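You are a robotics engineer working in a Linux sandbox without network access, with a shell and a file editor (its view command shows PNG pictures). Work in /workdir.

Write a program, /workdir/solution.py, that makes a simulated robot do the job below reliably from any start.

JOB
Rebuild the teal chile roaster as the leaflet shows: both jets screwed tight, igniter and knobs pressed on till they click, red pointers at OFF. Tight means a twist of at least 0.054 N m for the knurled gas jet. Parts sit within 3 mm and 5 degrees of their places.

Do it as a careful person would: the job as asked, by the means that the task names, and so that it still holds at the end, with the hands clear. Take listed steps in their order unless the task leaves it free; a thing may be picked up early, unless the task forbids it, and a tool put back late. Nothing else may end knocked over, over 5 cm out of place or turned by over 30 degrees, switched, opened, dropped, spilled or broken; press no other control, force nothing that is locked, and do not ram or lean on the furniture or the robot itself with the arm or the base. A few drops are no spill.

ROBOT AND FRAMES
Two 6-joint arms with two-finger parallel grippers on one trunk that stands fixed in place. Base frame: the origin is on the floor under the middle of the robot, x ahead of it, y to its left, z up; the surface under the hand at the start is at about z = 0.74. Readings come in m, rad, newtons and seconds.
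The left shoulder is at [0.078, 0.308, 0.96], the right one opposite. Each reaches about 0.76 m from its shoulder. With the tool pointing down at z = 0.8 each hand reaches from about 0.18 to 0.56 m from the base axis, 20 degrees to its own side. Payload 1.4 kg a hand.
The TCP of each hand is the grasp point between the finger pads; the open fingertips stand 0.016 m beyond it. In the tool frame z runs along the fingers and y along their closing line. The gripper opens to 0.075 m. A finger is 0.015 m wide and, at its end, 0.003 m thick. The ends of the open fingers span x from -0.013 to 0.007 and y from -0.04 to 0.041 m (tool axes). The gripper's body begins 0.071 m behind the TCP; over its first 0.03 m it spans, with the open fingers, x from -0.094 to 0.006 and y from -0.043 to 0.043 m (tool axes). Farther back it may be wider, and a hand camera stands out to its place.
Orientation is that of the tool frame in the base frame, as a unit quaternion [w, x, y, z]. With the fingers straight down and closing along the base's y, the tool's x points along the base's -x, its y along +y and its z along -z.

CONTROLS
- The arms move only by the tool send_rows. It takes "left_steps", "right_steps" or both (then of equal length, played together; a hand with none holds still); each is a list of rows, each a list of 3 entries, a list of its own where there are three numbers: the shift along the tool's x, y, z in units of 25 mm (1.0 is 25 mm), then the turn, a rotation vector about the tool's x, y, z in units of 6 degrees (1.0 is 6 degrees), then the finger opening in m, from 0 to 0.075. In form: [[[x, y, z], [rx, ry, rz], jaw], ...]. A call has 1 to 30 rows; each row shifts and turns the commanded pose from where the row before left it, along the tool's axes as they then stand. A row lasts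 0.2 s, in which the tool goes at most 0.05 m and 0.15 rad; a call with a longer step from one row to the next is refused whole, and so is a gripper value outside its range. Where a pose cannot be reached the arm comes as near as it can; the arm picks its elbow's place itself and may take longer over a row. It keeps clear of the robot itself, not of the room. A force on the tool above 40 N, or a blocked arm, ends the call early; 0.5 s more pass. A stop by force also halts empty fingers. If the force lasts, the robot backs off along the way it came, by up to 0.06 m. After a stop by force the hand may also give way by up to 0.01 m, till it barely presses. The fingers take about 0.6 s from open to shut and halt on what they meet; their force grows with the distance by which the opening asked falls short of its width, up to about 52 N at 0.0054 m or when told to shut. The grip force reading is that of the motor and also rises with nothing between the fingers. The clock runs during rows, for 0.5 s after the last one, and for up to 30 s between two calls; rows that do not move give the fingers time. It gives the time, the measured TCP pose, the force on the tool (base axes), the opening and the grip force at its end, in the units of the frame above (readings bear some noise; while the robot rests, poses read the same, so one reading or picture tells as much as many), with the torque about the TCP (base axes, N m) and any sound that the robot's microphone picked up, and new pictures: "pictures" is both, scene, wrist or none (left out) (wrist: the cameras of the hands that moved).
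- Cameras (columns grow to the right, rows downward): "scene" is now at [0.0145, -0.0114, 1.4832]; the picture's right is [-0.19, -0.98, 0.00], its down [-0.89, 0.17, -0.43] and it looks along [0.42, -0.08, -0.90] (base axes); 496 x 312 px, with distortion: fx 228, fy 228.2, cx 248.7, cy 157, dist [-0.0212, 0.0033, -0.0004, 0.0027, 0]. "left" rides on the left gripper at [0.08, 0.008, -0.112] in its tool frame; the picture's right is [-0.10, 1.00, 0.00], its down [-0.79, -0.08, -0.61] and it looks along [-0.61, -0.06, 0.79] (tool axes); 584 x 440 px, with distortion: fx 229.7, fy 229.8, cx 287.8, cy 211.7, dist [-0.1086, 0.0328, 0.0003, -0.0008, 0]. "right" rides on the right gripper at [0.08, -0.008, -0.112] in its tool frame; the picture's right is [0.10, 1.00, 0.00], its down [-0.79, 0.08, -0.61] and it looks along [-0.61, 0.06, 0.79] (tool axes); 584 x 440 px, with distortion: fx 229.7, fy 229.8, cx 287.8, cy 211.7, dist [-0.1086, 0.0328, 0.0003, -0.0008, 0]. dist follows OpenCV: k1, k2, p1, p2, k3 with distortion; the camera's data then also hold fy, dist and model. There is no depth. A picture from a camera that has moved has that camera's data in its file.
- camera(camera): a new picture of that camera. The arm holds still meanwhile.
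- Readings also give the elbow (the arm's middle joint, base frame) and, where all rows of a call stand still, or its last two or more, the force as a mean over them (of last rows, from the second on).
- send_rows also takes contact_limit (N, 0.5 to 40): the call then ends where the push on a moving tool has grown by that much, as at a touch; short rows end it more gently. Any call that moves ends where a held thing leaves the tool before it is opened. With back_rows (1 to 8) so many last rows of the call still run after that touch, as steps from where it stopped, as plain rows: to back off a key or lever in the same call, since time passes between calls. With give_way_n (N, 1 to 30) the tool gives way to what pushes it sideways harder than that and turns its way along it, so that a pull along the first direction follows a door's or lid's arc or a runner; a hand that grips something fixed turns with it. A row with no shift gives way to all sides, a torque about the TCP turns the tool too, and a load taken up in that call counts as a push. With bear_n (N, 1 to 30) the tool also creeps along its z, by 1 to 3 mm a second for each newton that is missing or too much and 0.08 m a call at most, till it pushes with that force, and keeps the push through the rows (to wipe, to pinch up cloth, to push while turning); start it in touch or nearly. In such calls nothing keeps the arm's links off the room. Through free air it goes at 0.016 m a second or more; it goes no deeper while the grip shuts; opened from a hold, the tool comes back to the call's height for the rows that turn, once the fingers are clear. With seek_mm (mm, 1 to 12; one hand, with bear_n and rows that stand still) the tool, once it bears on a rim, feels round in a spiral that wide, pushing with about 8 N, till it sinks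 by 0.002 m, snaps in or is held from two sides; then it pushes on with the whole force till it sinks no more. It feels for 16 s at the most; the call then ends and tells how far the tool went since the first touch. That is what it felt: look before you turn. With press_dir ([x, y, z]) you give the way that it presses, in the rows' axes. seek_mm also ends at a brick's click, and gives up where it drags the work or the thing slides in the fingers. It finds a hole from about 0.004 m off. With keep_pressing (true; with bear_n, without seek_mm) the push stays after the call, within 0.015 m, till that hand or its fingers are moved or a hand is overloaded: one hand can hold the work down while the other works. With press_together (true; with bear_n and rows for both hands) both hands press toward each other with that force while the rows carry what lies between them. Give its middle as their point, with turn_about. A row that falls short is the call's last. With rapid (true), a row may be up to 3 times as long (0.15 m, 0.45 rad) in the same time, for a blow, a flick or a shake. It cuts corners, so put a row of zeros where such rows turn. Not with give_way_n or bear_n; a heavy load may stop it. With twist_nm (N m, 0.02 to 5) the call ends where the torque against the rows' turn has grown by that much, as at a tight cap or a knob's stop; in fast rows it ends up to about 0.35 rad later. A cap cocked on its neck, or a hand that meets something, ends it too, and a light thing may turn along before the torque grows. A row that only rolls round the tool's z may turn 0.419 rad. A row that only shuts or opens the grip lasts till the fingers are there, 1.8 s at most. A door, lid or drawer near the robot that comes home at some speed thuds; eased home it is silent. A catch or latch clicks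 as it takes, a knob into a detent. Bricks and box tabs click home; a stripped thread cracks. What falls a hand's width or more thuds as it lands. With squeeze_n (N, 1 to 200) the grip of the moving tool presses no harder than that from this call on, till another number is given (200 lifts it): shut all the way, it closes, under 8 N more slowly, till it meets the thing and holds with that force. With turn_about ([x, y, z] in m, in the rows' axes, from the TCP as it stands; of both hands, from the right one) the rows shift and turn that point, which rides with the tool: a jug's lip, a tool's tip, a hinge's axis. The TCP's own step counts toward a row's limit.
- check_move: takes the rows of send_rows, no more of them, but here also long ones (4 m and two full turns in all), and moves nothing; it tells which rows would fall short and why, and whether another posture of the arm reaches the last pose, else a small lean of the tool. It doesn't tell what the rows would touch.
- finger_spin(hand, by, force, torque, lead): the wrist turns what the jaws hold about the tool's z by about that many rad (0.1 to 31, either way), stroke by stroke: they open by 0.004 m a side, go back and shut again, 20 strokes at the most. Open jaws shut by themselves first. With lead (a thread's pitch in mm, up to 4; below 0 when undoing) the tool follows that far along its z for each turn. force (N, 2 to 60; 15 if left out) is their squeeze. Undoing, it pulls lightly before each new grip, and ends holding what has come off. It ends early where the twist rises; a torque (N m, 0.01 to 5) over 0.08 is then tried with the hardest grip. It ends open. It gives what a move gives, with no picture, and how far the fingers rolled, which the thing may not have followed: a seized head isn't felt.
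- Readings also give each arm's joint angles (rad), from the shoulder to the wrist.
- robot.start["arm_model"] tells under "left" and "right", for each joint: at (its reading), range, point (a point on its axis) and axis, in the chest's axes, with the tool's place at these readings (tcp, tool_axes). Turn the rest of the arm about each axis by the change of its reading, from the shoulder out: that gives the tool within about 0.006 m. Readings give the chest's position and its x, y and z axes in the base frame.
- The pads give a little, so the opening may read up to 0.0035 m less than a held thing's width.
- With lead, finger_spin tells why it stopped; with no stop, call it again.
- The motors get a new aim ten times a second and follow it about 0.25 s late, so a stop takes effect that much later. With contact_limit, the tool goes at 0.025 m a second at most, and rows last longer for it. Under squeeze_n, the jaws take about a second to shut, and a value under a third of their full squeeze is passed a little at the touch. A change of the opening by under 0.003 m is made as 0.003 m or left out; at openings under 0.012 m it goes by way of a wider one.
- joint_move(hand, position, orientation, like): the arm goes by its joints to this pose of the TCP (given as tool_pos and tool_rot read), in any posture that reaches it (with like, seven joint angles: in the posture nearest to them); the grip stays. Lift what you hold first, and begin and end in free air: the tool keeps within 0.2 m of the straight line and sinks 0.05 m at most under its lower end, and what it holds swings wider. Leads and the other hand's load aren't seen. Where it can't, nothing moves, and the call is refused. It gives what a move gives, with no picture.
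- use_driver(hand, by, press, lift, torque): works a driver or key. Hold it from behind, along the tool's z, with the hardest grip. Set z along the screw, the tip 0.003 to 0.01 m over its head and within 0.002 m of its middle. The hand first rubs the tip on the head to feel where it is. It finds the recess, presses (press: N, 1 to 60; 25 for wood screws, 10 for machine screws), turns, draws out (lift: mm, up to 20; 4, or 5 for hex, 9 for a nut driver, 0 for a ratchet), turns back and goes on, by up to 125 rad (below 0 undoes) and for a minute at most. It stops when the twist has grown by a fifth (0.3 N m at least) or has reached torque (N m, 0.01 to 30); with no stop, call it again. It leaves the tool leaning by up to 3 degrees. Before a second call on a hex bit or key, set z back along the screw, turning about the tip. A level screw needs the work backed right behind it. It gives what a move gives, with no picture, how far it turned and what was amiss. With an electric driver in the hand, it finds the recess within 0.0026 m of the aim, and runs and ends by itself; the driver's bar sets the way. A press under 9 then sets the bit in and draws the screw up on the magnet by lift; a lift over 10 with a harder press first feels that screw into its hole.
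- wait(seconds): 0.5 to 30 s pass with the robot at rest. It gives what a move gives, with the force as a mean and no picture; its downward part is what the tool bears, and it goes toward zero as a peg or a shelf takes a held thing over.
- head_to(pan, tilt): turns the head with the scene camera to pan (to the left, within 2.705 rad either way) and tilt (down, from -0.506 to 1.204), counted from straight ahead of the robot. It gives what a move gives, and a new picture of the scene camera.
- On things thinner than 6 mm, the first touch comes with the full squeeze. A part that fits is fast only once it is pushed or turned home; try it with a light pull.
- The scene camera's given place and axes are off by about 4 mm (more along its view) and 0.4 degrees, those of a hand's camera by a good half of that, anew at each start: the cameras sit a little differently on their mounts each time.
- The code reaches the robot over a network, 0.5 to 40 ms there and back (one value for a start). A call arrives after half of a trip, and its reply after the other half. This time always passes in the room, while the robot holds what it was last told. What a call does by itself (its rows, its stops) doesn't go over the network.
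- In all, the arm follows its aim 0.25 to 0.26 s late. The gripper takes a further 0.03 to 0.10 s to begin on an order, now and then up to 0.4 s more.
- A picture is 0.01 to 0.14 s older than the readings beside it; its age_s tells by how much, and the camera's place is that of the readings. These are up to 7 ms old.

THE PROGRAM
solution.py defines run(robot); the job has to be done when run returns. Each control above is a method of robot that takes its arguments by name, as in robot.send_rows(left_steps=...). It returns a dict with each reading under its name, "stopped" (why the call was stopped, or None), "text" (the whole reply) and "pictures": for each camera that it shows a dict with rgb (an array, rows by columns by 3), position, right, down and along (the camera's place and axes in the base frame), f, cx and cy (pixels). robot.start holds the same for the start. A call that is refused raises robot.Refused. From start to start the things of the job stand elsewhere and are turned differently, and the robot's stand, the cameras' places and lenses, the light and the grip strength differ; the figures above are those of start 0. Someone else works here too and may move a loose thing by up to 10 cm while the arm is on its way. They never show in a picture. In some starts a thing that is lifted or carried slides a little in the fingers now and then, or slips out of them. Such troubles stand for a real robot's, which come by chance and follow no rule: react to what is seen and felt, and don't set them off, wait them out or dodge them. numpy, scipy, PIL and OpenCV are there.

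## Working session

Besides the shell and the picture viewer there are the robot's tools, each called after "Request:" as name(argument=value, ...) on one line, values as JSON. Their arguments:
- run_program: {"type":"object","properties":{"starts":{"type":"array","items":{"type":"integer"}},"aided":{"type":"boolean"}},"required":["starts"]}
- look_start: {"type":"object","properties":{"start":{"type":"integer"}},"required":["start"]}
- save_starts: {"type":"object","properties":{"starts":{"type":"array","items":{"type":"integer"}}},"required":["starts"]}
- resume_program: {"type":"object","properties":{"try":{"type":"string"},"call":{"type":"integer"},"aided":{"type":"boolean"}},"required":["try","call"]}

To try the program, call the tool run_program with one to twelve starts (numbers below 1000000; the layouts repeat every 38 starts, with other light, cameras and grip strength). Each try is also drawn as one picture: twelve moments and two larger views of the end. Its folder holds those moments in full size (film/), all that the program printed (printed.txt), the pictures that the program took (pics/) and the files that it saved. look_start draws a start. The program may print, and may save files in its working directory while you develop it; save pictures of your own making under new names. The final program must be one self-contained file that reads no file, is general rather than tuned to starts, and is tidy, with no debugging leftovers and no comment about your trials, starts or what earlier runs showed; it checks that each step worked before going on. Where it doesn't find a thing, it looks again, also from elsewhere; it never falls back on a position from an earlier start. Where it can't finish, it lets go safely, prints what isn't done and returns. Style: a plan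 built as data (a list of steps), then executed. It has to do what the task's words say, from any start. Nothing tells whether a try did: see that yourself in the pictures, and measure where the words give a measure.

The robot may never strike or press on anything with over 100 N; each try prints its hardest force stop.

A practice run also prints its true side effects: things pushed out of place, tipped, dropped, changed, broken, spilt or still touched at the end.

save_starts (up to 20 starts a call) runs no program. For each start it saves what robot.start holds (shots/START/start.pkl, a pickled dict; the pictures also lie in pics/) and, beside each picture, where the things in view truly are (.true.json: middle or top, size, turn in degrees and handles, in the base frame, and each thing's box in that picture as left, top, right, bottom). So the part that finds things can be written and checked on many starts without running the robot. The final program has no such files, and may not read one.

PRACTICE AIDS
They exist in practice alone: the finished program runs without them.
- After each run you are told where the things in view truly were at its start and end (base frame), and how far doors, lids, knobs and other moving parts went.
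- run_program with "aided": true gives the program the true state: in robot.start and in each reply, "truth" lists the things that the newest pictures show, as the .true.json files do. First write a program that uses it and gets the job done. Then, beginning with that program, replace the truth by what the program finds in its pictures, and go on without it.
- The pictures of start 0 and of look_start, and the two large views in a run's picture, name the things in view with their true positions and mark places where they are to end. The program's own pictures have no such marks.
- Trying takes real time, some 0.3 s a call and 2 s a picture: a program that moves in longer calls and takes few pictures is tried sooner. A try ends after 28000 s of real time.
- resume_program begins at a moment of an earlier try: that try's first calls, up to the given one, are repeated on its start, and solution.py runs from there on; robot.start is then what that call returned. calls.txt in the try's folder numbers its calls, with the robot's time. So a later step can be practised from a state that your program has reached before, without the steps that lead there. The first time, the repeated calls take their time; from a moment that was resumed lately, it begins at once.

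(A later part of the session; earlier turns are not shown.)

Request:
run_program(starts=[115,117,119,123,125,128,130,132,134,135,148,150], aided=true)

```text
start 115: the program ran to its end; ended at 1944 s after 1023 calls; force stops 0; side effects: roaster knob1 is still touched; picture: runs/057_start115/film.png
truly, at the start (base frame, m): chile roaster middle [0.61, 0.001, 0.779], turned -90.0 degrees; burner body middle [0.763, 0.207, 0.767], turned -91.0 degrees; large flame ring middle [0.718, 0.36, 0.753], turned -88.0 degrees; large flame cover middle [0.548, 0.365, 0.752], turned -90.0 degrees; small flame ring middle [0.6, 0.181, 0.753], turned 127.0 degrees; small flame cover middle [0.401, 0.355, 0.747], turned -110.0 degrees; pan support middle [0.514, -0.285, 0.784], turned -180.0 degrees; pan support middle [0.514, -0.325, 0.784], turned -180.0 degrees; pan support middle [0.514, -0.365, 0.784], turned -180.0 degrees; pan support middle [0.514, -0.405, 0.784], turned -180.0 degrees; roasting screen middle [0.672, -0.3, 0.758], turned -90.0 degrees; knurled gas jet middle [0.472, -0.185, 0.77], turned -90.0 degrees; knurled gas jet middle [0.518, -0.185, 0.77], turned -90.0 degrees; spark igniter middle [0.443, -0.264, 0.746], turned 89.0 degrees; gas knob middle [0.524, 0.19, 0.76], turned -151.0 degrees; gas knob middle [0.495, 0.259, 0.76], turned -125.0 degrees
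truly, at the end (base frame, m): chile roaster middle [0.336, 0.007, 0.779], turned -82.0 degrees; burner body middle [0.357, 0.011, 0.822], turned -82.0 degrees; large flame ring middle [0.357, 0.01, 0.831], turned -52.0 degrees; large flame cover middle [0.358, 0.009, 0.838], turned -83.0 degrees; pan support middle [0.292, 0.059, 0.839], turned 143.0 degrees; pan support middle [0.422, -0.038, 0.839], turned -37.0 degrees; pan support middle [0.308, -0.054, 0.839], turned -127.0 degrees; pan support middle [0.406, 0.076, 0.839], turned 53.0 degrees; roasting screen middle [0.672, -0.3, 0.758], turned -90.0 degrees; spark igniter middle [0.284, 0.0, 0.817], turned 75.0 degrees; gas knob middle [0.524, 0.19, 0.76], turned -151.0 degrees; gas knob middle [0.213, 0.045, 0.817], turned -82.0 degrees; parts stand middle [0.514, -0.296, 0.751], turned -97.0 degrees
CRASH Stop()

start 117: the program ran to its end; ended at 2033 s after 1124 calls; force stops 0; side effects: roaster knob0 is still touched; picture: runs/057_start117/film.png
truly, at the start (base frame, m): chile roaster middle [0.566, -0.11, 0.779], turned -90.0 degrees; burner body middle [0.647, 0.121, 0.767], turned -90.0 degrees; large flame ring middle [0.679, 0.264, 0.753], turned -98.0 degrees; large flame cover middle [0.498, 0.265, 0.752], turned -90.0 degrees; small flame ring middle [0.53, 0.083, 0.753], turned -90.0 degrees; small flame cover middle [0.504, 0.156, 0.753], turned 130.0 degrees; pan support middle [0.468, -0.391, 0.784], turned -179.0 degrees; pan support middle [0.468, -0.431, 0.784], turned -179.0 degrees; pan support middle [0.469, -0.471, 0.784], turned -179.0 degrees; pan support middle [0.47, -0.511, 0.784], turned -179.0 degrees; roasting screen middle [0.622, -0.4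, 0.758], turned -90.0 degrees; knurled gas jet middle [0.424, -0.291, 0.77], turned -89.0 degrees; knurled gas jet middle [0.47, -0.291, 0.77], turned -89.0 degrees; spark igniter middle [0.392, -0.345, 0.746], turned -126.0 degrees; gas knob middle [0.431, 0.078, 0.76], turned 70.0 degrees; gas knob middle [0.353, 0.195, 0.754], turned 69.0 degrees
truly, at the end (base frame, m): chile roaster middle [0.33, -0.108, 0.779], turned -95.0 degrees; burner body middle [0.353, -0.11, 0.822], turned -94.0 degrees; large flame cover middle [0.351, -0.11, 0.838], turned -158.0 degrees; small flame cover middle [0.354, -0.111, 0.851], turned 79.0 degrees; pan support middle [0.414, -0.059, 0.839], turned 40.0 degrees; pan support middle [0.404, -0.172, 0.839], turned -50.0 degrees; pan support middle [0.289, -0.162, 0.839], turned -140.0 degrees; roasting screen middle [0.622, -0.4, 0.758], turned -90.0 degrees; gas knob middle [0.219, -0.045, 0.84], turned -94.0 degrees; gas knob middle [0.353, 0.195, 0.754], turned 69.0 degrees; parts stand middle [0.449, -0.402, 0.751], turned -89.0 degrees; burner board middle [0.56, 0.195, 0.743], turned -90.0 degrees
CRASH Stop()

start 119: the program ran to its end; ended at 1808 s after 1009 calls; force stops 0; side effects: roaster screen is still touched; picture: runs/057_start119/film.png
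truly, at the start (base frame, m): chile roaster middle [0.624, -0.004, 0.779], turned -89.0 degrees; burner body middle [0.723, 0.238, 0.767], turned -92.0 degrees; large flame ring middle [0.697, 0.367, 0.753], turned -90.0 degrees; large flame cover middle [0.548, 0.365, 0.752], turned -90.0 degrees; small flame ring middle [0.389, 0.274, 0.747], turned -140.0 degrees; small flame cover middle [0.615, 0.211, 0.753], turned -176.0 degrees; pan support middle [0.514, -0.285, 0.784], turned -180.0 degrees; pan support middle [0.514, -0.325, 0.784], turned -180.0 degrees; pan support middle [0.514, -0.365, 0.784], turned -180.0 degrees; pan support middle [0.514, -0.405, 0.784], turned -180.0 degrees; roasting screen middle [0.668, -0.31, 0.758], turned -90.0 degrees; knurled gas jet middle [0.472, -0.185, 0.77], turned -90.0 degrees; knurled gas jet middle [0.518, -0.185, 0.77], turned -90.0 degrees; spark igniter middle [0.495, -0.235, 0.769], turned -90.0 degrees; gas knob middle [0.495, 0.187, 0.76], turned -65.0 degrees; gas knob middle [0.495, 0.259, 0.76], turned -125.0 degrees
truly, at the end (base frame, m): chile roaster middle [0.338, -0.001, 0.779], turned -94.0 degrees; burner body middle [0.359, -0.003, 0.822], turned -93.0 degrees; large flame ring middle [0.36, -0.004, 0.831], turned 159.0 degrees; large flame cover middle [0.359, -0.003, 0.838], turned -94.0 degrees; small flame ring middle [0.359, -0.003, 0.843], turned -101.0 degrees; small flame cover middle [0.36, -0.003, 0.851], turned -180.0 degrees; pan support middle [0.413, -0.064, 0.839], turned -49.0 degrees; pan support middle [0.421, 0.051, 0.839], turned 41.0 degrees; pan support middle [0.306, 0.058, 0.839], turned 131.0 degrees; pan support middle [0.298, -0.056, 0.839], turned -139.0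 degrees; roasting screen middle [0.357, -0.039, 0.901], turned -91.0 degrees; spark igniter middle [0.286, 0.002, 0.817], turned -95.0 degrees; gas knob middle [0.218, -0.049, 0.816], turned -94.0 degrees; gas knob middle [0.225, 0.061, 0.816], turned -93.0 degrees; parts stand middle [0.495, -0.296, 0.751], turned -90.0 degrees; mill spindle middle [0.495, 0.498, 0.838], turned -90.0 degrees
CRASH Stop()

start 123: the program ran to its end; ended at 1872 s after 1034 calls; force stops 0; side effects: none; picture: runs/057_start123/film.png
truly, at the start (base frame, m): chile roaster middle [0.512, -0.002, 0.779], turned 89.0 degrees; burner body middle [0.647, 0.221, 0.767], turned -90.0 degrees; large flame ring middle [0.647, 0.367, 0.753], turned -90.0 degrees; large flame cover middle [0.498, 0.365, 0.752], turned -90.0 degrees; small flame ring middle [0.53, 0.183, 0.753], turned -90.0 degrees; small flame cover middle [0.53, 0.255, 0.753], turned -90.0 degrees; pan support middle [0.464, -0.285, 0.784], turned 180.0 degrees; pan support middle [0.464, -0.325, 0.784], turned 180.0 degrees; pan support middle [0.464, -0.365, 0.784], turned 180.0 degrees; pan support middle [0.464, -0.405, 0.784], turned 180.0 degrees; roasting screen middle [0.62, -0.322, 0.758], turned -94.0 degrees; knurled gas jet middle [0.422, -0.185, 0.77], turned -90.0 degrees; knurled gas jet middle [0.468, -0.185, 0.77], turned -90.0 degrees; spark igniter middle [0.389, -0.239, 0.746], turned 137.0 degrees; gas knob middle [0.445, 0.187, 0.76], turned -65.0 degrees; gas knob middle [0.445, 0.259, 0.76], turned -125.0 degrees
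truly, at the end (base frame, m): chile roaster middle [0.35, -0.007, 0.779], turned 92.0 degrees; burner body middle [0.327, -0.008, 0.822], turned -88.0 degrees; large flame cover middle [0.328, -0.009, 0.838], turned -148.0 degrees; small flame cover middle [0.328, -0.007, 0.851], turned -177.0 degrees; pan support middle [0.269, 0.049, 0.839], turned 137.0 degrees; pan support middle [0.384, 0.052, 0.839], turned 47.0 degrees; pan support middle [0.387, -0.063, 0.839], turned -43.0 degrees; pan support middle [0.272, -0.066, 0.839], turned -133.0 degrees; roasting screen middle [0.328, 0.029, 0.888], turned 92.0 degrees; spark igniter middle [0.402, -0.005, 0.817], turned 173.0 degrees; gas knob middle [0.465, 0.051, 0.816], turned 91.0 degrees; gas knob middle [0.468, -0.059, 0.816], turned 91.0 degrees; mill spindle middle [0.445, 0.498, 0.838], turned -90.0 degrees; crank washer middle [0.445, 0.548, 0.778], turned -90.0 degrees; spindle block middle [0.445, 0.52, 0.758], turned -90.0 degrees; parts stand middle [0.445, -0.295, 0.751], turned -90.0 degrees

start 125: the program ran to its end; ended at 1848 s after 1022 calls; force stops 0; side effects: roaster screen is still touched; picture: runs/057_start125/film.png
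truly, at the start (base frame, m): chile roaster middle [0.568, -0.013, 0.779], turned -88.0 degrees; burner body middle [0.647, 0.221, 0.767], turned -90.0 degrees; large flame ring middle [0.63, 0.349, 0.753], turned -92.0 degrees; large flame cover middle [0.454, 0.371, 0.752], turned -87.0 degrees; small flame ring middle [0.53, 0.183, 0.753], turned -90.0 degrees; small flame cover middle [0.546, 0.245, 0.753], turned -173.0 degrees; pan support middle [0.464, -0.285, 0.784], turned -180.0 degrees; pan support middle [0.464, -0.325, 0.784], turned -180.0 degrees; pan support middle [0.464, -0.365, 0.784], turned -180.0 degrees; pan support middle [0.464, -0.405, 0.784], turned -180.0 degrees; roasting screen middle [0.626, -0.401, 0.758], turned 89.0 degrees; knurled gas jet middle [0.422, -0.185, 0.77], turned -90.0 degrees; knurled gas jet middle [0.468, -0.185, 0.77], turned -90.0 degrees; spark igniter middle [0.389, -0.229, 0.746], turned 139.0 degrees; gas knob middle [0.469, 0.174, 0.76], turned -133.0 degrees; gas knob middle [0.477, 0.26, 0.76], turned -178.0 degrees
truly, at the end (base frame, m): chile roaster middle [0.329, -0.014, 0.779], turned -94.0 degrees; burner body middle [0.351, -0.015, 0.822], turned -93.0 degrees; large flame ring middle [0.351, -0.016, 0.831], turned -81.0 degrees; large flame cover middle [0.351, -0.016, 0.838], turned 178.0 degrees; small flame ring middle [0.352, -0.015, 0.843], turned -50.0 degrees; small flame cover middle [0.352, -0.015, 0.851], turned -12.0 degrees; pan support middle [0.413, 0.038, 0.841], turned 41.0 degrees; pan support middle [0.404, -0.077, 0.839], turned -50.0 degrees; pan support middle [0.297, 0.045, 0.839], turned 131.0 degrees; pan support middle [0.29, -0.069, 0.839], turned -139.0 degrees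; roasting screen middle [0.318, -0.007, 0.889], turned 175.0 degrees; spark igniter middle [0.277, -0.011, 0.817], turned 4.0 degrees; gas knob middle [0.217, 0.049, 0.816], turned -93.0 degrees; gas knob middle [0.209, -0.061, 0.816], turned -95.0 degrees; mill spindle middle [0.445, 0.498, 0.838], turned -90.0 degrees; crank washer middle [0.445, 0.548, 0.778], turned -90.0 degrees
CRASH Stop()

start 128: the program ran to its end; ended at 1737 s after 985 calls; force stops 0; side effects: none; picture: runs/057_start128/film.png
truly, at the start (base frame, m): chile roaster middle [0.547, 0.0, 0.779], turned -91.0 degrees; burner body middle [0.647, 0.221, 0.767], turned -90.0 degrees; large flame ring middle [0.689, 0.362, 0.753], turned -92.0 degrees; large flame cover middle [0.498, 0.365, 0.752], turned -90.0 degrees; small flame ring middle [0.38, 0.174, 0.747], turned -59.0 degrees; small flame cover middle [0.53, 0.263, 0.753], turned -27.0 degrees; pan support middle [0.464, -0.285, 0.784], turned -180.0 degrees; pan support middle [0.464, -0.325, 0.784], turned -180.0 degrees; pan support middle [0.464, -0.365, 0.784], turned -180.0 degrees; pan support middle [0.464, -0.405, 0.784], turned -180.0 degrees; roasting screen middle [0.622, -0.317, 0.758], turned -89.0 degrees; knurled gas jet middle [0.422, -0.185, 0.77], turned -90.0 degrees; knurled gas jet middle [0.468, -0.185, 0.77], turned -90.0 degrees; spark igniter middle [0.445, -0.235, 0.769], turned -90.0 degrees; gas knob middle [0.462, 0.177, 0.76], turned -161.0 degrees; gas knob middle [0.402, 0.294, 0.758], turned 91.0 degrees
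truly, at the end (base frame, m): chile roaster middle [0.335, -0.005, 0.779], turned -96.0 degrees; burner body middle [0.358, -0.007, 0.822], turned -95.0 degrees; large flame cover middle [0.356, -0.007, 0.838], turned -98.0 degrees; small flame ring middle [0.357, -0.006, 0.843], turned -11.0 degrees; small flame cover middle [0.357, -0.006, 0.851], turned 88.0 degrees; pan support middle [0.294, -0.058, 0.839], turned -141.0 degrees; pan support middle [0.306, 0.056, 0.839], turned 129.0 degrees; pan support middle [0.42, 0.045, 0.839], turned 39.0 degrees; pan support middle [0.408, -0.07, 0.839], turned -51.0 degrees; roasting screen middle [0.354, -0.042, 0.888], turned -96.0 degrees; spark igniter middle [0.284, 0.001, 0.817], turned -95.0 degrees; gas knob middle [0.225, 0.062, 0.816], turned -95.0 degrees; gas knob middle [0.214, -0.048, 0.816], turned -98.0 degrees; mill spindle middle [0.445, 0.498, 0.838], turned -90.0 degrees; crank washer middle [0.445, 0.548, 0.778], turned -90.0 degrees; spindle block middle [0.445, 0.52, 0.758], turned -90.0 degrees

start 130: the program ran to its end; ended at 1907 s after 1043 calls; force stops 0; side effects: roaster knob0 is still touched; picture: runs/057_start130/film.png
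truly, at the start (base frame, m): chile roaster middle [0.555, 0.003, 0.779], turned -88.0 degrees; burner body middle [0.702, 0.218, 0.767], turned -177.0 degrees; large flame ring middle [0.647, 0.367, 0.753], turned -90.0 degrees; large flame cover middle [0.498, 0.365, 0.752], turned -90.0 degrees; small flame ring middle [0.55, 0.236, 0.753], turned -95.0 degrees; small flame cover middle [0.363, 0.289, 0.747], turned 145.0 degrees; pan support middle [0.466, -0.275, 0.784], turned -178.0 degrees; pan support middle [0.468, -0.315, 0.784], turned -178.0 degrees; pan support middle [0.469, -0.355, 0.784], turned -178.0 degrees; pan support middle [0.47, -0.395, 0.784], turned -178.0 degrees; roasting screen middle [0.622, -0.3, 0.758], turned -90.0 degrees; knurled gas jet middle [0.421, -0.176, 0.77], turned -88.0 degrees; knurled gas jet middle [0.467, -0.175, 0.77], turned -88.0 degrees; spark igniter middle [0.446, -0.226, 0.769], turned -88.0 degrees; gas knob middle [0.492, 0.178, 0.76], turned -86.0 degrees; gas knob middle [0.445, 0.259, 0.76], turned -125.0 degrees
truly, at the end (base frame, m): chile roaster middle [0.334, 0.011, 0.779], turned -82.0 degrees; burner body middle [0.355, 0.015, 0.822], turned 98.0 degrees; large flame ring middle [0.356, 0.014, 0.831], turned -86.0 degrees; large flame cover middle [0.355, 0.013, 0.838], turned -81.0 degrees; small flame ring middle [0.355, 0.014, 0.843], turned 65.0 degrees; small flame cover middle [0.355, 0.014, 0.851], turned 169.0 degrees; pan support middle [0.421, -0.035, 0.839], turned -37.0 degrees; pan support middle [0.404, 0.079, 0.839], turned 53.0 degrees; pan support middle [0.291, 0.063, 0.839], turned 143.0 degrees; pan support middle [0.307, -0.051, 0.839], turned -127.0 degrees; roasting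 screen middle [0.622, -0.3, 0.758], turned -90.0 degrees; spark igniter middle [0.282, 0.003, 0.817], turned -82.0 degrees; gas knob middle [0.226, -0.06, 0.817], turned -80.0 degrees; gas knob middle [0.211, 0.049, 0.816], turned -82.0 degrees; mill spindle middle [0.445, 0.498, 0.838], turned -90.0 degrees; crank washer middle [0.445, 0.548, 0.778], turned -90.0 degrees
CRASH Stop()

start 132: the program ran to its end; ended at 2010 s after 1089 calls; force stops 0; side effects: roaster screen is still touched; picture: runs/057_start132/film.png
truly, at the start (base frame, m): chile roaster middle [0.573, -0.1, 0.779], turned -90.0 degrees; burner body middle [0.656, 0.112, 0.767], turned -19.0 degrees; large flame ring middle [0.719, 0.258, 0.752], turned -95.0 degrees; large flame cover middle [0.47, 0.26, 0.752], turned 169.0 degrees; small flame ring middle [0.53, 0.083, 0.753], turned -90.0 degrees; small flame cover middle [0.526, 0.144, 0.753], turned -2.0 degrees; pan support middle [0.464, -0.374, 0.784], turned -180.0 degrees; pan support middle [0.464, -0.414, 0.784], turned -180.0 degrees; pan support middle [0.464, -0.454, 0.784], turned -180.0 degrees; pan support middle [0.464, -0.494, 0.784], turned -180.0 degrees; roasting screen middle [0.622, -0.4, 0.758], turned -90.0 degrees; knurled gas jet middle [0.422, -0.274, 0.77], turned -90.0 degrees; knurled gas jet middle [0.468, -0.274, 0.77], turned -90.0 degrees; spark igniter middle [0.389, -0.318, 0.746], turned -141.0 degrees; gas knob middle [0.445, 0.087, 0.76], turned -65.0 degrees; gas knob middle [0.379, 0.141, 0.754], turned -61.0 degrees
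truly, at the end (base frame, m): chile roaster middle [0.339, -0.101, 0.779], turned -96.0 degrees; burner body middle [0.362, -0.103, 0.822], turned -96.0 degrees; large flame ring middle [0.363, -0.103, 0.831], turned 159.0 degrees; large flame cover middle [0.362, -0.102, 0.838], turned 131.0 degrees; small flame ring middle [0.363, -0.104, 0.843], turned -157.0 degrees; small flame cover middle [0.363, -0.104, 0.851], turned -54.0 degrees; pan support middle [0.425, -0.052, 0.839], turned 39.0 degrees; pan support middle [0.412, -0.167, 0.839], turned -51.0 degrees; pan support middle [0.31, -0.04, 0.839], turned 129.0 degrees; pan support middle [0.298, -0.154, 0.839], turned -141.0 degrees; roasting screen middle [0.359, -0.138, 0.907], turned -97.0 degrees; spark igniter middle [0.288, -0.095, 0.817], turned -34.0 degrees; gas knob middle [0.218, -0.142, 0.816], turned -97.0 degrees; gas knob middle [0.23, -0.033, 0.816], turned -97.0 degrees; parts stand middle [0.445, -0.384, 0.751], turned -90.0 degrees; mill spindle middle [0.445, 0.398, 0.838], turned -90.0 degrees
CRASH Stop()

start 134: the program ran to its end; ended at 1950 s after 1037 calls; force stops 0; side effects: none; picture: runs/057_start134/film.png
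truly, at the start (base frame, m): chile roaster middle [0.623, 0.06, 0.779], turned -90.0 degrees; burner body middle [0.709, 0.269, 0.767], turned -90.0 degrees; large flame ring middle [0.755, 0.41, 0.753], turned -104.0 degrees; large flame cover middle [0.559, 0.412, 0.752], turned -90.0 degrees; small flame ring middle [0.592, 0.23, 0.753], turned -90.0 degrees; small flame cover middle [0.529, 0.303, 0.753], turned 47.0 degrees; pan support middle [0.514, -0.235, 0.784], turned -180.0 degrees; pan support middle [0.514, -0.275, 0.784], turned -180.0 degrees; pan support middle [0.514, -0.315, 0.784], turned -180.0 degrees; pan support middle [0.514, -0.355, 0.784], turned -180.0 degrees; roasting screen middle [0.672, -0.25, 0.758], turned -90.0 degrees; knurled gas jet middle [0.472, -0.135, 0.77], turned -90.0 degrees; knurled gas jet middle [0.518, -0.135, 0.77], turned -90.0 degrees; spark igniter middle [0.44, -0.173, 0.746], turned -99.0 degrees; gas knob middle [0.507, 0.233, 0.76], turned -65.0 degrees; gas knob middle [0.41, 0.396, 0.754], turned -2.0 degrees
truly, at the end (base frame, m): chile roaster middle [0.339, 0.062, 0.779], turned -82.0 degrees; burner body middle [0.359, 0.065, 0.822], turned -83.0 degrees; large flame ring middle [0.359, 0.065, 0.831], turned 99.0 degrees; large flame cover middle [0.358, 0.064, 0.838], turned -81.0 degrees; small flame ring middle [0.358, 0.065, 0.843], turned -81.0 degrees; small flame cover middle [0.358, 0.066, 0.851], turned 56.0 degrees; pan support middle [0.425, 0.017, 0.839], turned -37.0 degrees; pan support middle [0.409, 0.13, 0.839], turned 53.0 degrees; pan support middle [0.296, 0.113, 0.839], turned 143.0 degrees; pan support middle [0.312, 0.0, 0.839], turned -127.0 degrees; roasting screen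 middle [0.672, -0.25, 0.758], turned -90.0 degrees; spark igniter middle [0.287, 0.054, 0.817], turned -129.0 degrees; gas knob middle [0.508, 0.233, 0.76], turned -64.0 degrees; gas knob middle [0.216, 0.099, 0.816], turned -80.0 degrees; burner board middle [0.622, 0.342, 0.743], turned -89.0 degrees; clay dish middle [0.64, 0.555, 0.759], turned -90.0 degrees
CRASH Stop()

start 135: the program ran to its end; ended at 1863 s after 1027 calls; force stops 0; side effects: roaster screen is still touched; picture: runs/057_start135/film.png
truly, at the start (base frame, m): chile roaster middle [0.566, -0.068, 0.779], turned -90.0 degrees; burner body middle [0.647, 0.171, 0.767], turned -90.0 degrees; large flame ring middle [0.647, 0.317, 0.753], turned -90.0 degrees; large flame cover middle [0.498, 0.315, 0.752], turned -90.0 degrees; small flame ring middle [0.53, 0.133, 0.753], turned -90.0 degrees; small flame cover middle [0.351, 0.311, 0.747], turned 163.0 degrees; pan support middle [0.464, -0.335, 0.784], turned -180.0 degrees; pan support middle [0.464, -0.375, 0.784], turned -180.0 degrees; pan support middle [0.464, -0.415, 0.784], turned -180.0 degrees; pan support middle [0.464, -0.455, 0.784], turned -180.0 degrees; roasting screen middle [0.616, -0.355, 0.758], turned -90.0 degrees; knurled gas jet middle [0.422, -0.235, 0.77], turned -90.0 degrees; knurled gas jet middle [0.468, -0.235, 0.77], turned -90.0 degrees; spark igniter middle [0.445, -0.285, 0.769], turned -90.0 degrees; gas knob middle [0.398, 0.136, 0.758], turned 79.0 degrees; gas knob middle [0.395, 0.203, 0.757], turned -110.0 degrees
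truly, at the end (base frame, m): chile roaster middle [0.338, -0.074, 0.779], turned -95.0 degrees; burner body middle [0.361, -0.077, 0.822], turned -95.0 degrees; large flame ring middle [0.36, -0.076, 0.831], turned -98.0 degrees; large flame cover middle [0.359, -0.076, 0.838], turned -157.0 degrees; small flame ring middle [0.361, -0.077, 0.843], turned -141.0 degrees; small flame cover middle [0.36, -0.077, 0.851], turned 112.0 degrees; pan support middle [0.308, -0.014, 0.839], turned 130.0 degrees; pan support middle [0.412, -0.138, 0.839], turned -50.0 degrees; pan support middle [0.298, -0.128, 0.839], turned -140.0 degrees; pan support middle [0.422, -0.024, 0.839], turned 40.0 degrees; roasting screen middle [0.358, -0.111, 0.895], turned -95.0 degrees; spark igniter middle [0.286, -0.07, 0.817], turned -94.0 degrees; gas knob middle [0.217, -0.119, 0.816], turned -95.0 degrees; gas knob middle [0.227, -0.009, 0.816], turned -95.0 degrees; parts stand middle [0.445, -0.345, 0.751], turned -90.0 degrees; mill spindle middle [0.445, 0.448, 0.838], turned -90.0 degrees
CRASH Stop()

start 148: the program ran to its end; ended at 1924 s after 1052 calls; force stops 0; side effects: none; picture: runs/057_start148/film.png
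truly, at the start (base frame, m): chile roaster middle [0.594, -0.052, 0.779], turned -88.0 degrees; burner body middle [0.697, 0.171, 0.767], turned -90.0 degrees; large flame ring middle [0.697, 0.317, 0.753], turned -90.0 degrees; large flame cover middle [0.548, 0.315, 0.752], turned -90.0 degrees; small flame ring middle [0.571, 0.136, 0.753], turned 178.0 degrees; small flame cover middle [0.58, 0.205, 0.753], turned -90.0 degrees; pan support middle [0.514, -0.335, 0.784], turned -180.0 degrees; pan support middle [0.514, -0.375, 0.784], turned -180.0 degrees; pan support middle [0.514, -0.415, 0.784], turned -180.0 degrees; pan support middle [0.514, -0.455, 0.784], turned 180.0 degrees; roasting screen middle [0.672, -0.35, 0.758], turned -90.0 degrees; knurled gas jet middle [0.472, -0.235, 0.77], turned -90.0 degrees; knurled gas jet middle [0.518, -0.235, 0.77], turned -90.0 degrees; gas knob middle [0.445, 0.177, 0.757], turned -74.0 degrees; gas knob middle [0.424, 0.254, 0.754], turned 22.0 degrees; mill spindle middle [0.495, 0.448, 0.838], turned -90.0 degrees
truly, at the end (base frame, m): chile roaster middle [0.331, -0.049, 0.779], turned -93.0 degrees; burner body middle [0.352, -0.049, 0.822], turned -93.0 degrees; large flame ring middle [0.353, -0.048, 0.831], turned 145.0 degrees; large flame cover middle [0.352, -0.049, 0.838], turned -155.0 degrees; small flame ring middle [0.352, -0.049, 0.843], turned 115.0 degrees; small flame cover middle [0.352, -0.05, 0.851], turned -93.0 degrees; pan support middle [0.413, 0.004, 0.839], turned 42.0 degrees; pan support middle [0.299, 0.01, 0.839], turned 131.0 degrees; pan support middle [0.406, -0.111, 0.839], turned -48.0 degrees; pan support middle [0.291, -0.104, 0.839], turned -138.0 degrees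; roasting screen middle [0.589, -0.258, 0.773], turned -100.0 degrees; spark igniter middle [0.279, -0.046, 0.817], turned 41.0 degrees; gas knob middle [0.218, 0.013, 0.816], turned -93.0 degrees; gas knob middle [0.211, -0.097, 0.816], turned -94.0 degrees; parts stand middle [0.494, -0.344, 0.751], turned -90.0 degrees; mill spindle middle [0.495, 0.448, 0.838], turned -90.0 degrees
CRASH Stop()

start 150: the program ran to its end; ended at 1835 s after 1036 calls; force stops 0; side effects: none; picture: runs/057_start150/film.png
truly, at the start (base frame, m): chile roaster middle [0.55, 0.001, 0.779], turned -90.0 degrees; burner body middle [0.66, 0.214, 0.767], turned -89.0 degrees; large flame ring middle [0.657, 0.36, 0.753], turned -89.0 degrees; large flame cover middle [0.508, 0.356, 0.752], turned -89.0 degrees; small flame ring middle [0.355, 0.308, 0.747], turned -175.0 degrees; small flame cover middle [0.542, 0.246, 0.753], turned -89.0 degrees; pan support middle [0.464, -0.285, 0.784], turned -180.0 degrees; pan support middle [0.464, -0.325, 0.784], turned -180.0 degrees; pan support middle [0.464, -0.365, 0.784], turned -180.0 degrees; pan support middle [0.464, -0.405, 0.784], turned -180.0 degrees; roasting screen middle [0.622, -0.3, 0.758], turned -90.0 degrees; knurled gas jet middle [0.422, -0.185, 0.77], turned -90.0 degrees; knurled gas jet middle [0.468, -0.185, 0.77], turned -90.0 degrees; spark igniter middle [0.445, -0.235, 0.769], turned -90.0 degrees; gas knob middle [0.473, 0.183, 0.76], turned -30.0 degrees; gas knob middle [0.382, 0.217, 0.754], turned -29.0 degrees
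truly, at the end (base frame, m): chile roaster middle [0.331, -0.003, 0.779], turned -88.0 degrees; burner body middle [0.354, -0.003, 0.822], turned -87.0 degrees; large flame cover middle [0.354, -0.004, 0.838], turned -149.0 degrees; small flame cover middle [0.353, -0.004, 0.851], turned -132.0 degrees; pan support middle [0.412, -0.058, 0.839], turned -43.0 degrees; pan support middle [0.408, 0.057, 0.839], turned 47.0 degrees; pan support middle [0.298, -0.062, 0.839], turned -133.0 degrees; pan support middle [0.294, 0.053, 0.839], turned 137.0 degrees; roasting screen middle [0.354, -0.038, 0.888], turned -88.0 degrees; spark igniter middle [0.279, -0.005, 0.817], turned -91.0 degrees; gas knob middle [0.213, 0.047, 0.816], turned -86.0 degrees; gas knob middle [0.217, -0.063, 0.816], turned -89.0 degrees; mill spindle middle [0.445, 0.498, 0.838], turned -90.0 degrees; crank washer middle [0.445, 0.548, 0.778], turned -90.0 degrees; spindle block middle [0.445, 0.52, 0.758], turned -90.0 degrees; parts stand middle [0.445, -0.296, 0.751], turned -90.0 degrees
```

```bash
cd /workdir; for s in 115 117 119 123 125 128 130 132 134 135 148 150; do echo "## $s"; grep -h "=====" runs/057_start$s/log.txt | awk '{t=substr($2,2); if(NR>1) printf "%d ", t-p; p=t} END{print "| " $0}' | cut -c1-200; grep -h "TROUBLE\|verdict False\|verdict True False\|NOTE F\|REFUSED" runs/057_start$s/log.txt | cut -c1-140; tail -1 runs/057_start$s/log.txt; done
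```

```text
## 115
24 118 29 273 231 473 141 79 57 86 50 116 85 68 74 -1904 |     say('=====',work.__name__,*[s.name for s in a],'real %.0f cpu %.0f'%(time.time()-T0,time.process_time())); DEADLINE[0]=REC[0].t+CAP[0] if
#413 t716 TROUBLE the fingers did not close on the part
#426 t739 TROUBLE no finger gets behind the igniter
#448 t796 TROUBLE the fingers did not close on the part
#470 t845 TROUBLE the fingers did not close on the part
#492 t895 TROUBLE the fingers did not close on the part
#619 t1172 TROUBLE the fingers did not close on the part
#688 t1306 TROUBLE the left arm stopped: stopped in row 5 (left hand): the held thing left the tool; the commanded pose is now the measured 
#1023 t1944 end real 3963 cpu 136
## 117
31 112 26 248 209 176 60 58 57 84 563 4 139 79 80 71 -1997 |     say('=====',work.__name__,*[s.name for s in a],'real %.0f cpu %.0f'%(time.time()-T0,time.process_time())); DEADLINE[0]=REC[0].t+CAP[0] 
#636 t1125 verdict False True [ 2.6 -0.9  0. ] 0
#636 t1125 TROUBLE the small flame cover does not sit right
#658 t1169 TROUBLE the fingers did not close on the part
#677 t1201 TROUBLE the fingers did not close on the part
#701 t1244 TROUBLE the fingers did not close on the part
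#723 t1281 TROUBLE the fingers did not close on the part
#746 t1322 TROUBLE the fingers did not close on the part
#767 t1360 TROUBLE the fingers did not close on the part
#790 t1400 TROUBLE something is in the fingers' way
#807 t1428 TROUBLE the fingers did not close on the part
#831 t1470 TROUBLE the fingers did not close on the part
#851 t1503 TROUBLE the fingers did not close on the part
#876 t1548 TROUBLE the fingers did not close on the part
#895 t1580 TROUBLE the fingers did not close on the part
#918 t1622 TROUBLE GIVEN UP Overtime()
#1124 t2033 end real 3964 cpu 142
## 119
27 98 27 219 298 79 84 55 53 55 91 157 85 61 169 114 88 -1760 |     say('=====',work.__name__,*[s.name for s in a],'real %.0f cpu %.0f'%(time.time()-T0,time.process_time())); DEADLINE[0]=REC[0].t+CAP[
#310 t516 TROUBLE the fingers did not close on the jet
#311 t517 TROUBLE the right arm stopped: stopped in row 2 (right hand): the held thing left the tool; the commanded pose is now the measured
#465 t778 TROUBLE the roaster is not where it was
#1009 t1808 end real 3964 cpu 73
## 123
30 68 25 296 226 232 58 58 95 51 57 70 83 95 112 98 95 119 | #1033 t1868 ===== stand_back real 3725 cpu 108
#582 t1046 verdict False True [ 2.3 -0.8  0. ] 0
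#582 t1046 TROUBLE the large flame cover does not sit right
#729 t1293 TROUBLE the pan support has moved in the fingers
#1034 t1872 end real 3731 cpu 108
## 125
24 110 27 250 209 236 57 51 54 87 65 150 77 178 69 81 85 -1810 |     say('=====',work.__name__,*[s.name for s in a],'real %.0f cpu %.0f'%(time.time()-T0,time.process_time())); DEADLINE[0]=REC[0].t+CAP
#577 t1024 TROUBLE the small flame ring is not where it was
#820 t1487 verdict False False [ 4.8 -5.4  5.5] 10
#820 t1487 TROUBLE the pan support does not sit right
#1022 t1848 end real 3962 cpu 107
## 128
31 109 26 223 213 82 59 54 47 51 61 135 69 149 75 123 97 129 | #984 t1733 ===== stand_back real 3522 cpu 67
#702 t1226 verdict False True [ 1.3 -0.6 -0.5] 0
#702 t1226 TROUBLE the pan support does not sit right
#887 t1569 verdict True False [3.4 0.7 0. ] 0
#948 t1672 verdict False True [ 2.4 -1.7 -0.5] 0
#948 t1672 TROUBLE the roasting screen does not sit right
#985 t1737 end real 3527 cpu 67
## 130
28 117 30 265 228 83 59 75 47 59 91 284 72 139 70 133 -1780 |     say('=====',work.__name__,*[s.name for s in a],'real %.0f cpu %.0f'%(time.time()-T0,time.process_time())); DEADLINE[0]=REC[0].t+CAP[0]
#473 t825 TROUBLE the left arm stopped: stopped in row 4 (left hand): the held thing left the tool; the commanded pose is now the measured o
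#624 t1112 TROUBLE the pan support has moved in the fingers
#663 t1194 TROUBLE something is in the fingers' way
#802 t1468 TROUBLE the pan support has moved in the fingers
#818 t1492 TROUBLE the pan support has moved in the fingers
#1043 t1907 end real 3964 cpu 80
## 132
32 99 29 238 258 183 58 55 58 52 78 258 86 82 70 92 186 -1914 |     say('=====',work.__name__,*[s.name for s in a],'real %.0f cpu %.0f'%(time.time()-T0,time.process_time())); DEADLINE[0]=REC[0].t+CAP[
#912 t1691 verdict True False [3.7 0.3 0. ] 0
#988 t1828 verdict False False [2.2 2.6 0. ] 0
#988 t1828 TROUBLE the gas knob does not sit right
#1079 t1991 verdict False True [ 1.4 -1.8 -0.5] 0
#1079 t1991 TROUBLE the roasting screen does not sit right
#1089 t2010 end real 3963 cpu 110
## 134
27 111 28 232 232 198 62 66 57 83 58 310 139 137 78 110 -1928 |     say('=====',work.__name__,*[s.name for s in a],'real %.0f cpu %.0f'%(time.time()-T0,time.process_time())); DEADLINE[0]=REC[0].t+CAP[
#967 t1827 TROUBLE the gas knob is not where it was
#1037 t1950 end real 3966 cpu 84
## 135
28 121 29 265 209 101 59 53 50 54 107 192 77 69 128 117 91 -1750 |     say('=====',work.__name__,*[s.name for s in a],'real %.0f cpu %.0f'%(time.time()-T0,time.process_time())); DEADLINE[0]=REC[0].t+C
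#1010 t1828 verdict False False [ 3.6 -0.9 -0.5] 0
#1010 t1828 TROUBLE the roasting screen does not sit right
#1027 t1863 end real 3963 cpu 114
## 148
30 101 27 285 203 240 61 55 54 53 76 159 114 54 143 109 121 -1885 |     say('=====',work.__name__,*[s.name for s in a],'real %.0f cpu %.0f'%(time.time()-T0,time.process_time())); DEADLINE[0]=REC[0].t+
#104 t173 TROUBLE the gas jet is not where it was
#410 t688 TROUBLE something is in the fingers' way
#1043 t1912 TROUBLE the right arm stopped: stopped in row 10 (right hand): the held thing left the tool; the commanded pose is now the measu
#1052 t1924 end real 3961 cpu 109
## 150
30 110 29 241 210 100 58 56 60 56 56 138 77 85 72 90 142 222 | #1035 t1832 ===== stand_back real 3624 cpu 67
#954 t1688 verdict False True [ 3.  -0.9 -0.5] 0
#954 t1688 TROUBLE the roasting screen does not sit right
#999 t1766 verdict False True [ 1.1  0.2 -0.5] 0
#999 t1766 TROUBLE the roasting screen does not sit right
#1036 t1835 end real 3630 cpu 67
```

```bash
cd /workdir; python tools/lg.py 057 117 1 600 705 | cut -c1-170 | grep -v "missing"
```

```text
##### 057_start117
#601 again small flame cover s0.88 n91 | err [-4.9 0.6 -0.4] tilt 0
#605 gripped 42.60 42.60 (-0.6 0.1 0.7 | 0.1 0.1 -0.0)
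#609 load small flame cover s0.98 n65 (-0.2 0.1 0.7 | 0.1 -2.1 -0.1) | err [-1. 1.9 1.6] rel [-0.2 3.5 1.6] true [60.9 54.4 59. ] tilt 1
#615 poised (0.2 -1.7 12.2 | -0.3 -0.0 -0.1) [0. 0.] w42.6 bend 1.00
#621 lowered (-0.4 1.1 0.5 | 0.3 0.3 0.0) 0.45 w42.6 bend 1.03
#627 inspect small flame cover s0.85 n37 | err [-2.1 1.4 0.7] rel [-1. 2.6 0.7] true [ 2.5 -0.9 44. ] tilt 0
#630 inspect small flame cover s0.59 n48 | err [-0.9 -0.5 -0.9] rel [ 0.3 0.9 -0.9] true [ 2.5 -0.9 44. ] tilt 0
#630 confirm [ 2.7 -0.1 -0.9] 1.14 0.05
#633 inspect small flame cover s0.65 n37 | err [-3.6 -0.4 0.6] rel [-2.2 0.8 0.6] true [ 2.5 -0.9 44. ] tilt 0
#636 inspect small flame cover s0.64 n55 | err [-1.2 -0.4 -0.9] rel [ 0.3 1. -0.9] true [ 2.5 -0.9 44. ] tilt 0
#636 confirm [ 2.9 0. -0.9] 0.68 0.01
#636 verdict False True [ 2.6 -0.9 0. ] 0
#636 TROUBLE the small flame cover does not sit right
#648 study small flame cover (386.6 -109.2 842.4 | yaw 20.7 tilt 35.9) 1.30 | err [36.6 2.1 -2.9] rel [37.5 7.2 -2.9] true [ 2.5 -0.9 44. ] tilt 0
#648 route 8.22 right (386.6 -109.2 842.4 | yaw 20.7 tilt 35.9) (393.3 -108.7 862.0 | yaw -50.1 tilt 1.0)
#651 again small flame cover s0.94 n35 | err [40.1 -0.9 -2.6] rel [41.4 4.8 -2.6] true [ 2.5 -0.9 44. ] tilt 0
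#658 gripped 0.00 42.60 (-0.6 -1.5 2.2 | -0.6 0.2 0.2)
#658 TROUBLE the fingers did not close on the part
#670 study small flame cover (384.0 -107.0 846.2 | yaw 75.7 tilt 39.2) 1.39 | err [34.3 4.5 0.7] rel [35.3 9.8 0.7] true [ 2.5 -0.9 44. ] tilt 0
#670 route 9.77 right (384.0 -107.0 846.2 | yaw 75.7 tilt 39.2) (391.0 -107.0 865.6 | yaw 168.9 tilt 5.1)
#673 again small flame cover s0.96 n23 | err [36.4 3.2 0.9] rel [37.5 8.8 0.9] true [ 2.5 -0.9 44. ] tilt 0
#677 gripped 0.00 42.60 (-0.9 -0.1 -0.7 | -0.1 -0.0 -0.1)
#677 TROUBLE the fingers did not close on the part
#683 again gas knob s0.71 n59 | err [-0.9 0.3 0.1] tilt 0 dyaw -0.4
#692 study small flame cover (383.2 -103.2 846.7 | yaw 22.4 tilt 40.1) 1.35 | err [33.6 8.6 1.1] rel [34.4 14.1 1.1] true [ 2.5 -0.9 44. ] tilt 0
#692 route 10.89 right (383.2 -103.2 846.7 | yaw 22.4 tilt 40.1) (389.3 -101.8 866.2 | yaw -26.4 tilt 5.1)
#695 again small flame cover s0.97 n32 | err [34.6 7.7 1.8] rel [35.5 13.4 1.8] true [ 2.5 -0.9 44. ] tilt 0
#701 gripped 0.00 42.60 (0.4 0.8 -0.2 | 0.1 -0.0 -0.1)
#701 TROUBLE the fingers did not close on the part
Traceback (most recent call last):
  File "/workdir/tools/dr.py", line 92, in go
    if body: body(B(REC[0]))
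             ~~~~^^^^^^^^^^^
  File "/workdir/tools/dr.py", line 123, in body
    core.persist(b,do_step,PLAN[k])
    ~~~~~~~~~~~~^^^^^^^^^^^^^^^^^^^
  File "/workdir/tools/dr.py", line 89, in logged
    say('=====',work.__name__,*[s.name for s in a],'real %.0f cpu %.0f'%(time.time()-T0,time.process_time())); DEADLINE[0]=REC[0].t+CAP[0] if CAP[0] else 1e9; return pers
                                                                                                                                                                      ~~~~
  File "/workdir/tools/core.py", line 2617, in persist
    return work(bench, *arguments)
  File "/workdir/tools/core.py", line 2581, in do_step
    (deliver if bench.carrier else fetch)(bench, step)
    ~~~~~~~~~~~~~~~~~~~~~~~~~~~~~~~~~~~~~^^^^^^^^^^^^^
  File "/workdir/tools/core.py", line 2360, in deliver
    if not seek(bench, arm, route.station) and not part.kind.steady:
           ~~~~^^^^^^^^^^^^^^^^^^^^^^^^^^^
  File "/workdir/tools/core.py", line 2264, in seek
    shot = take_aim(bench, arm, hand(kind.lift + 8), on_roaster)
  File "/workdir/tools/core.py", line 2219, in take_aim
    shot = measure_load(bench, arm)
  File "/workdir/tools/core.py", line 2187, in measure_load
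    shot, kind = bench.shoot(arm), arm.load.kind
                 ~~~~~~~~~~~^^^^^
  File "/workdir/tools/core.py", line 1452, in shoot
    shot, place = arm.shoot(self.around(arm)), self.calibration.place
                  ~~~~~~~~~^^^^^^^^^^^^^^^^^^
  File "/workdir/tools/core.py", line 1315, in shoot
    picture = self.robot.camera(camera=self.side)["pictures"][self.side]
              ~~~~~~~~~~~~~~~~~^^^^^^^^^^^^^^^^^^
  File "/workdir/tools/dr.py", line 17, in f
    if time.time()-T0>REAL[0]: raise Stop()
                               ^^^^^^^^^^^^
dr.Stop
```

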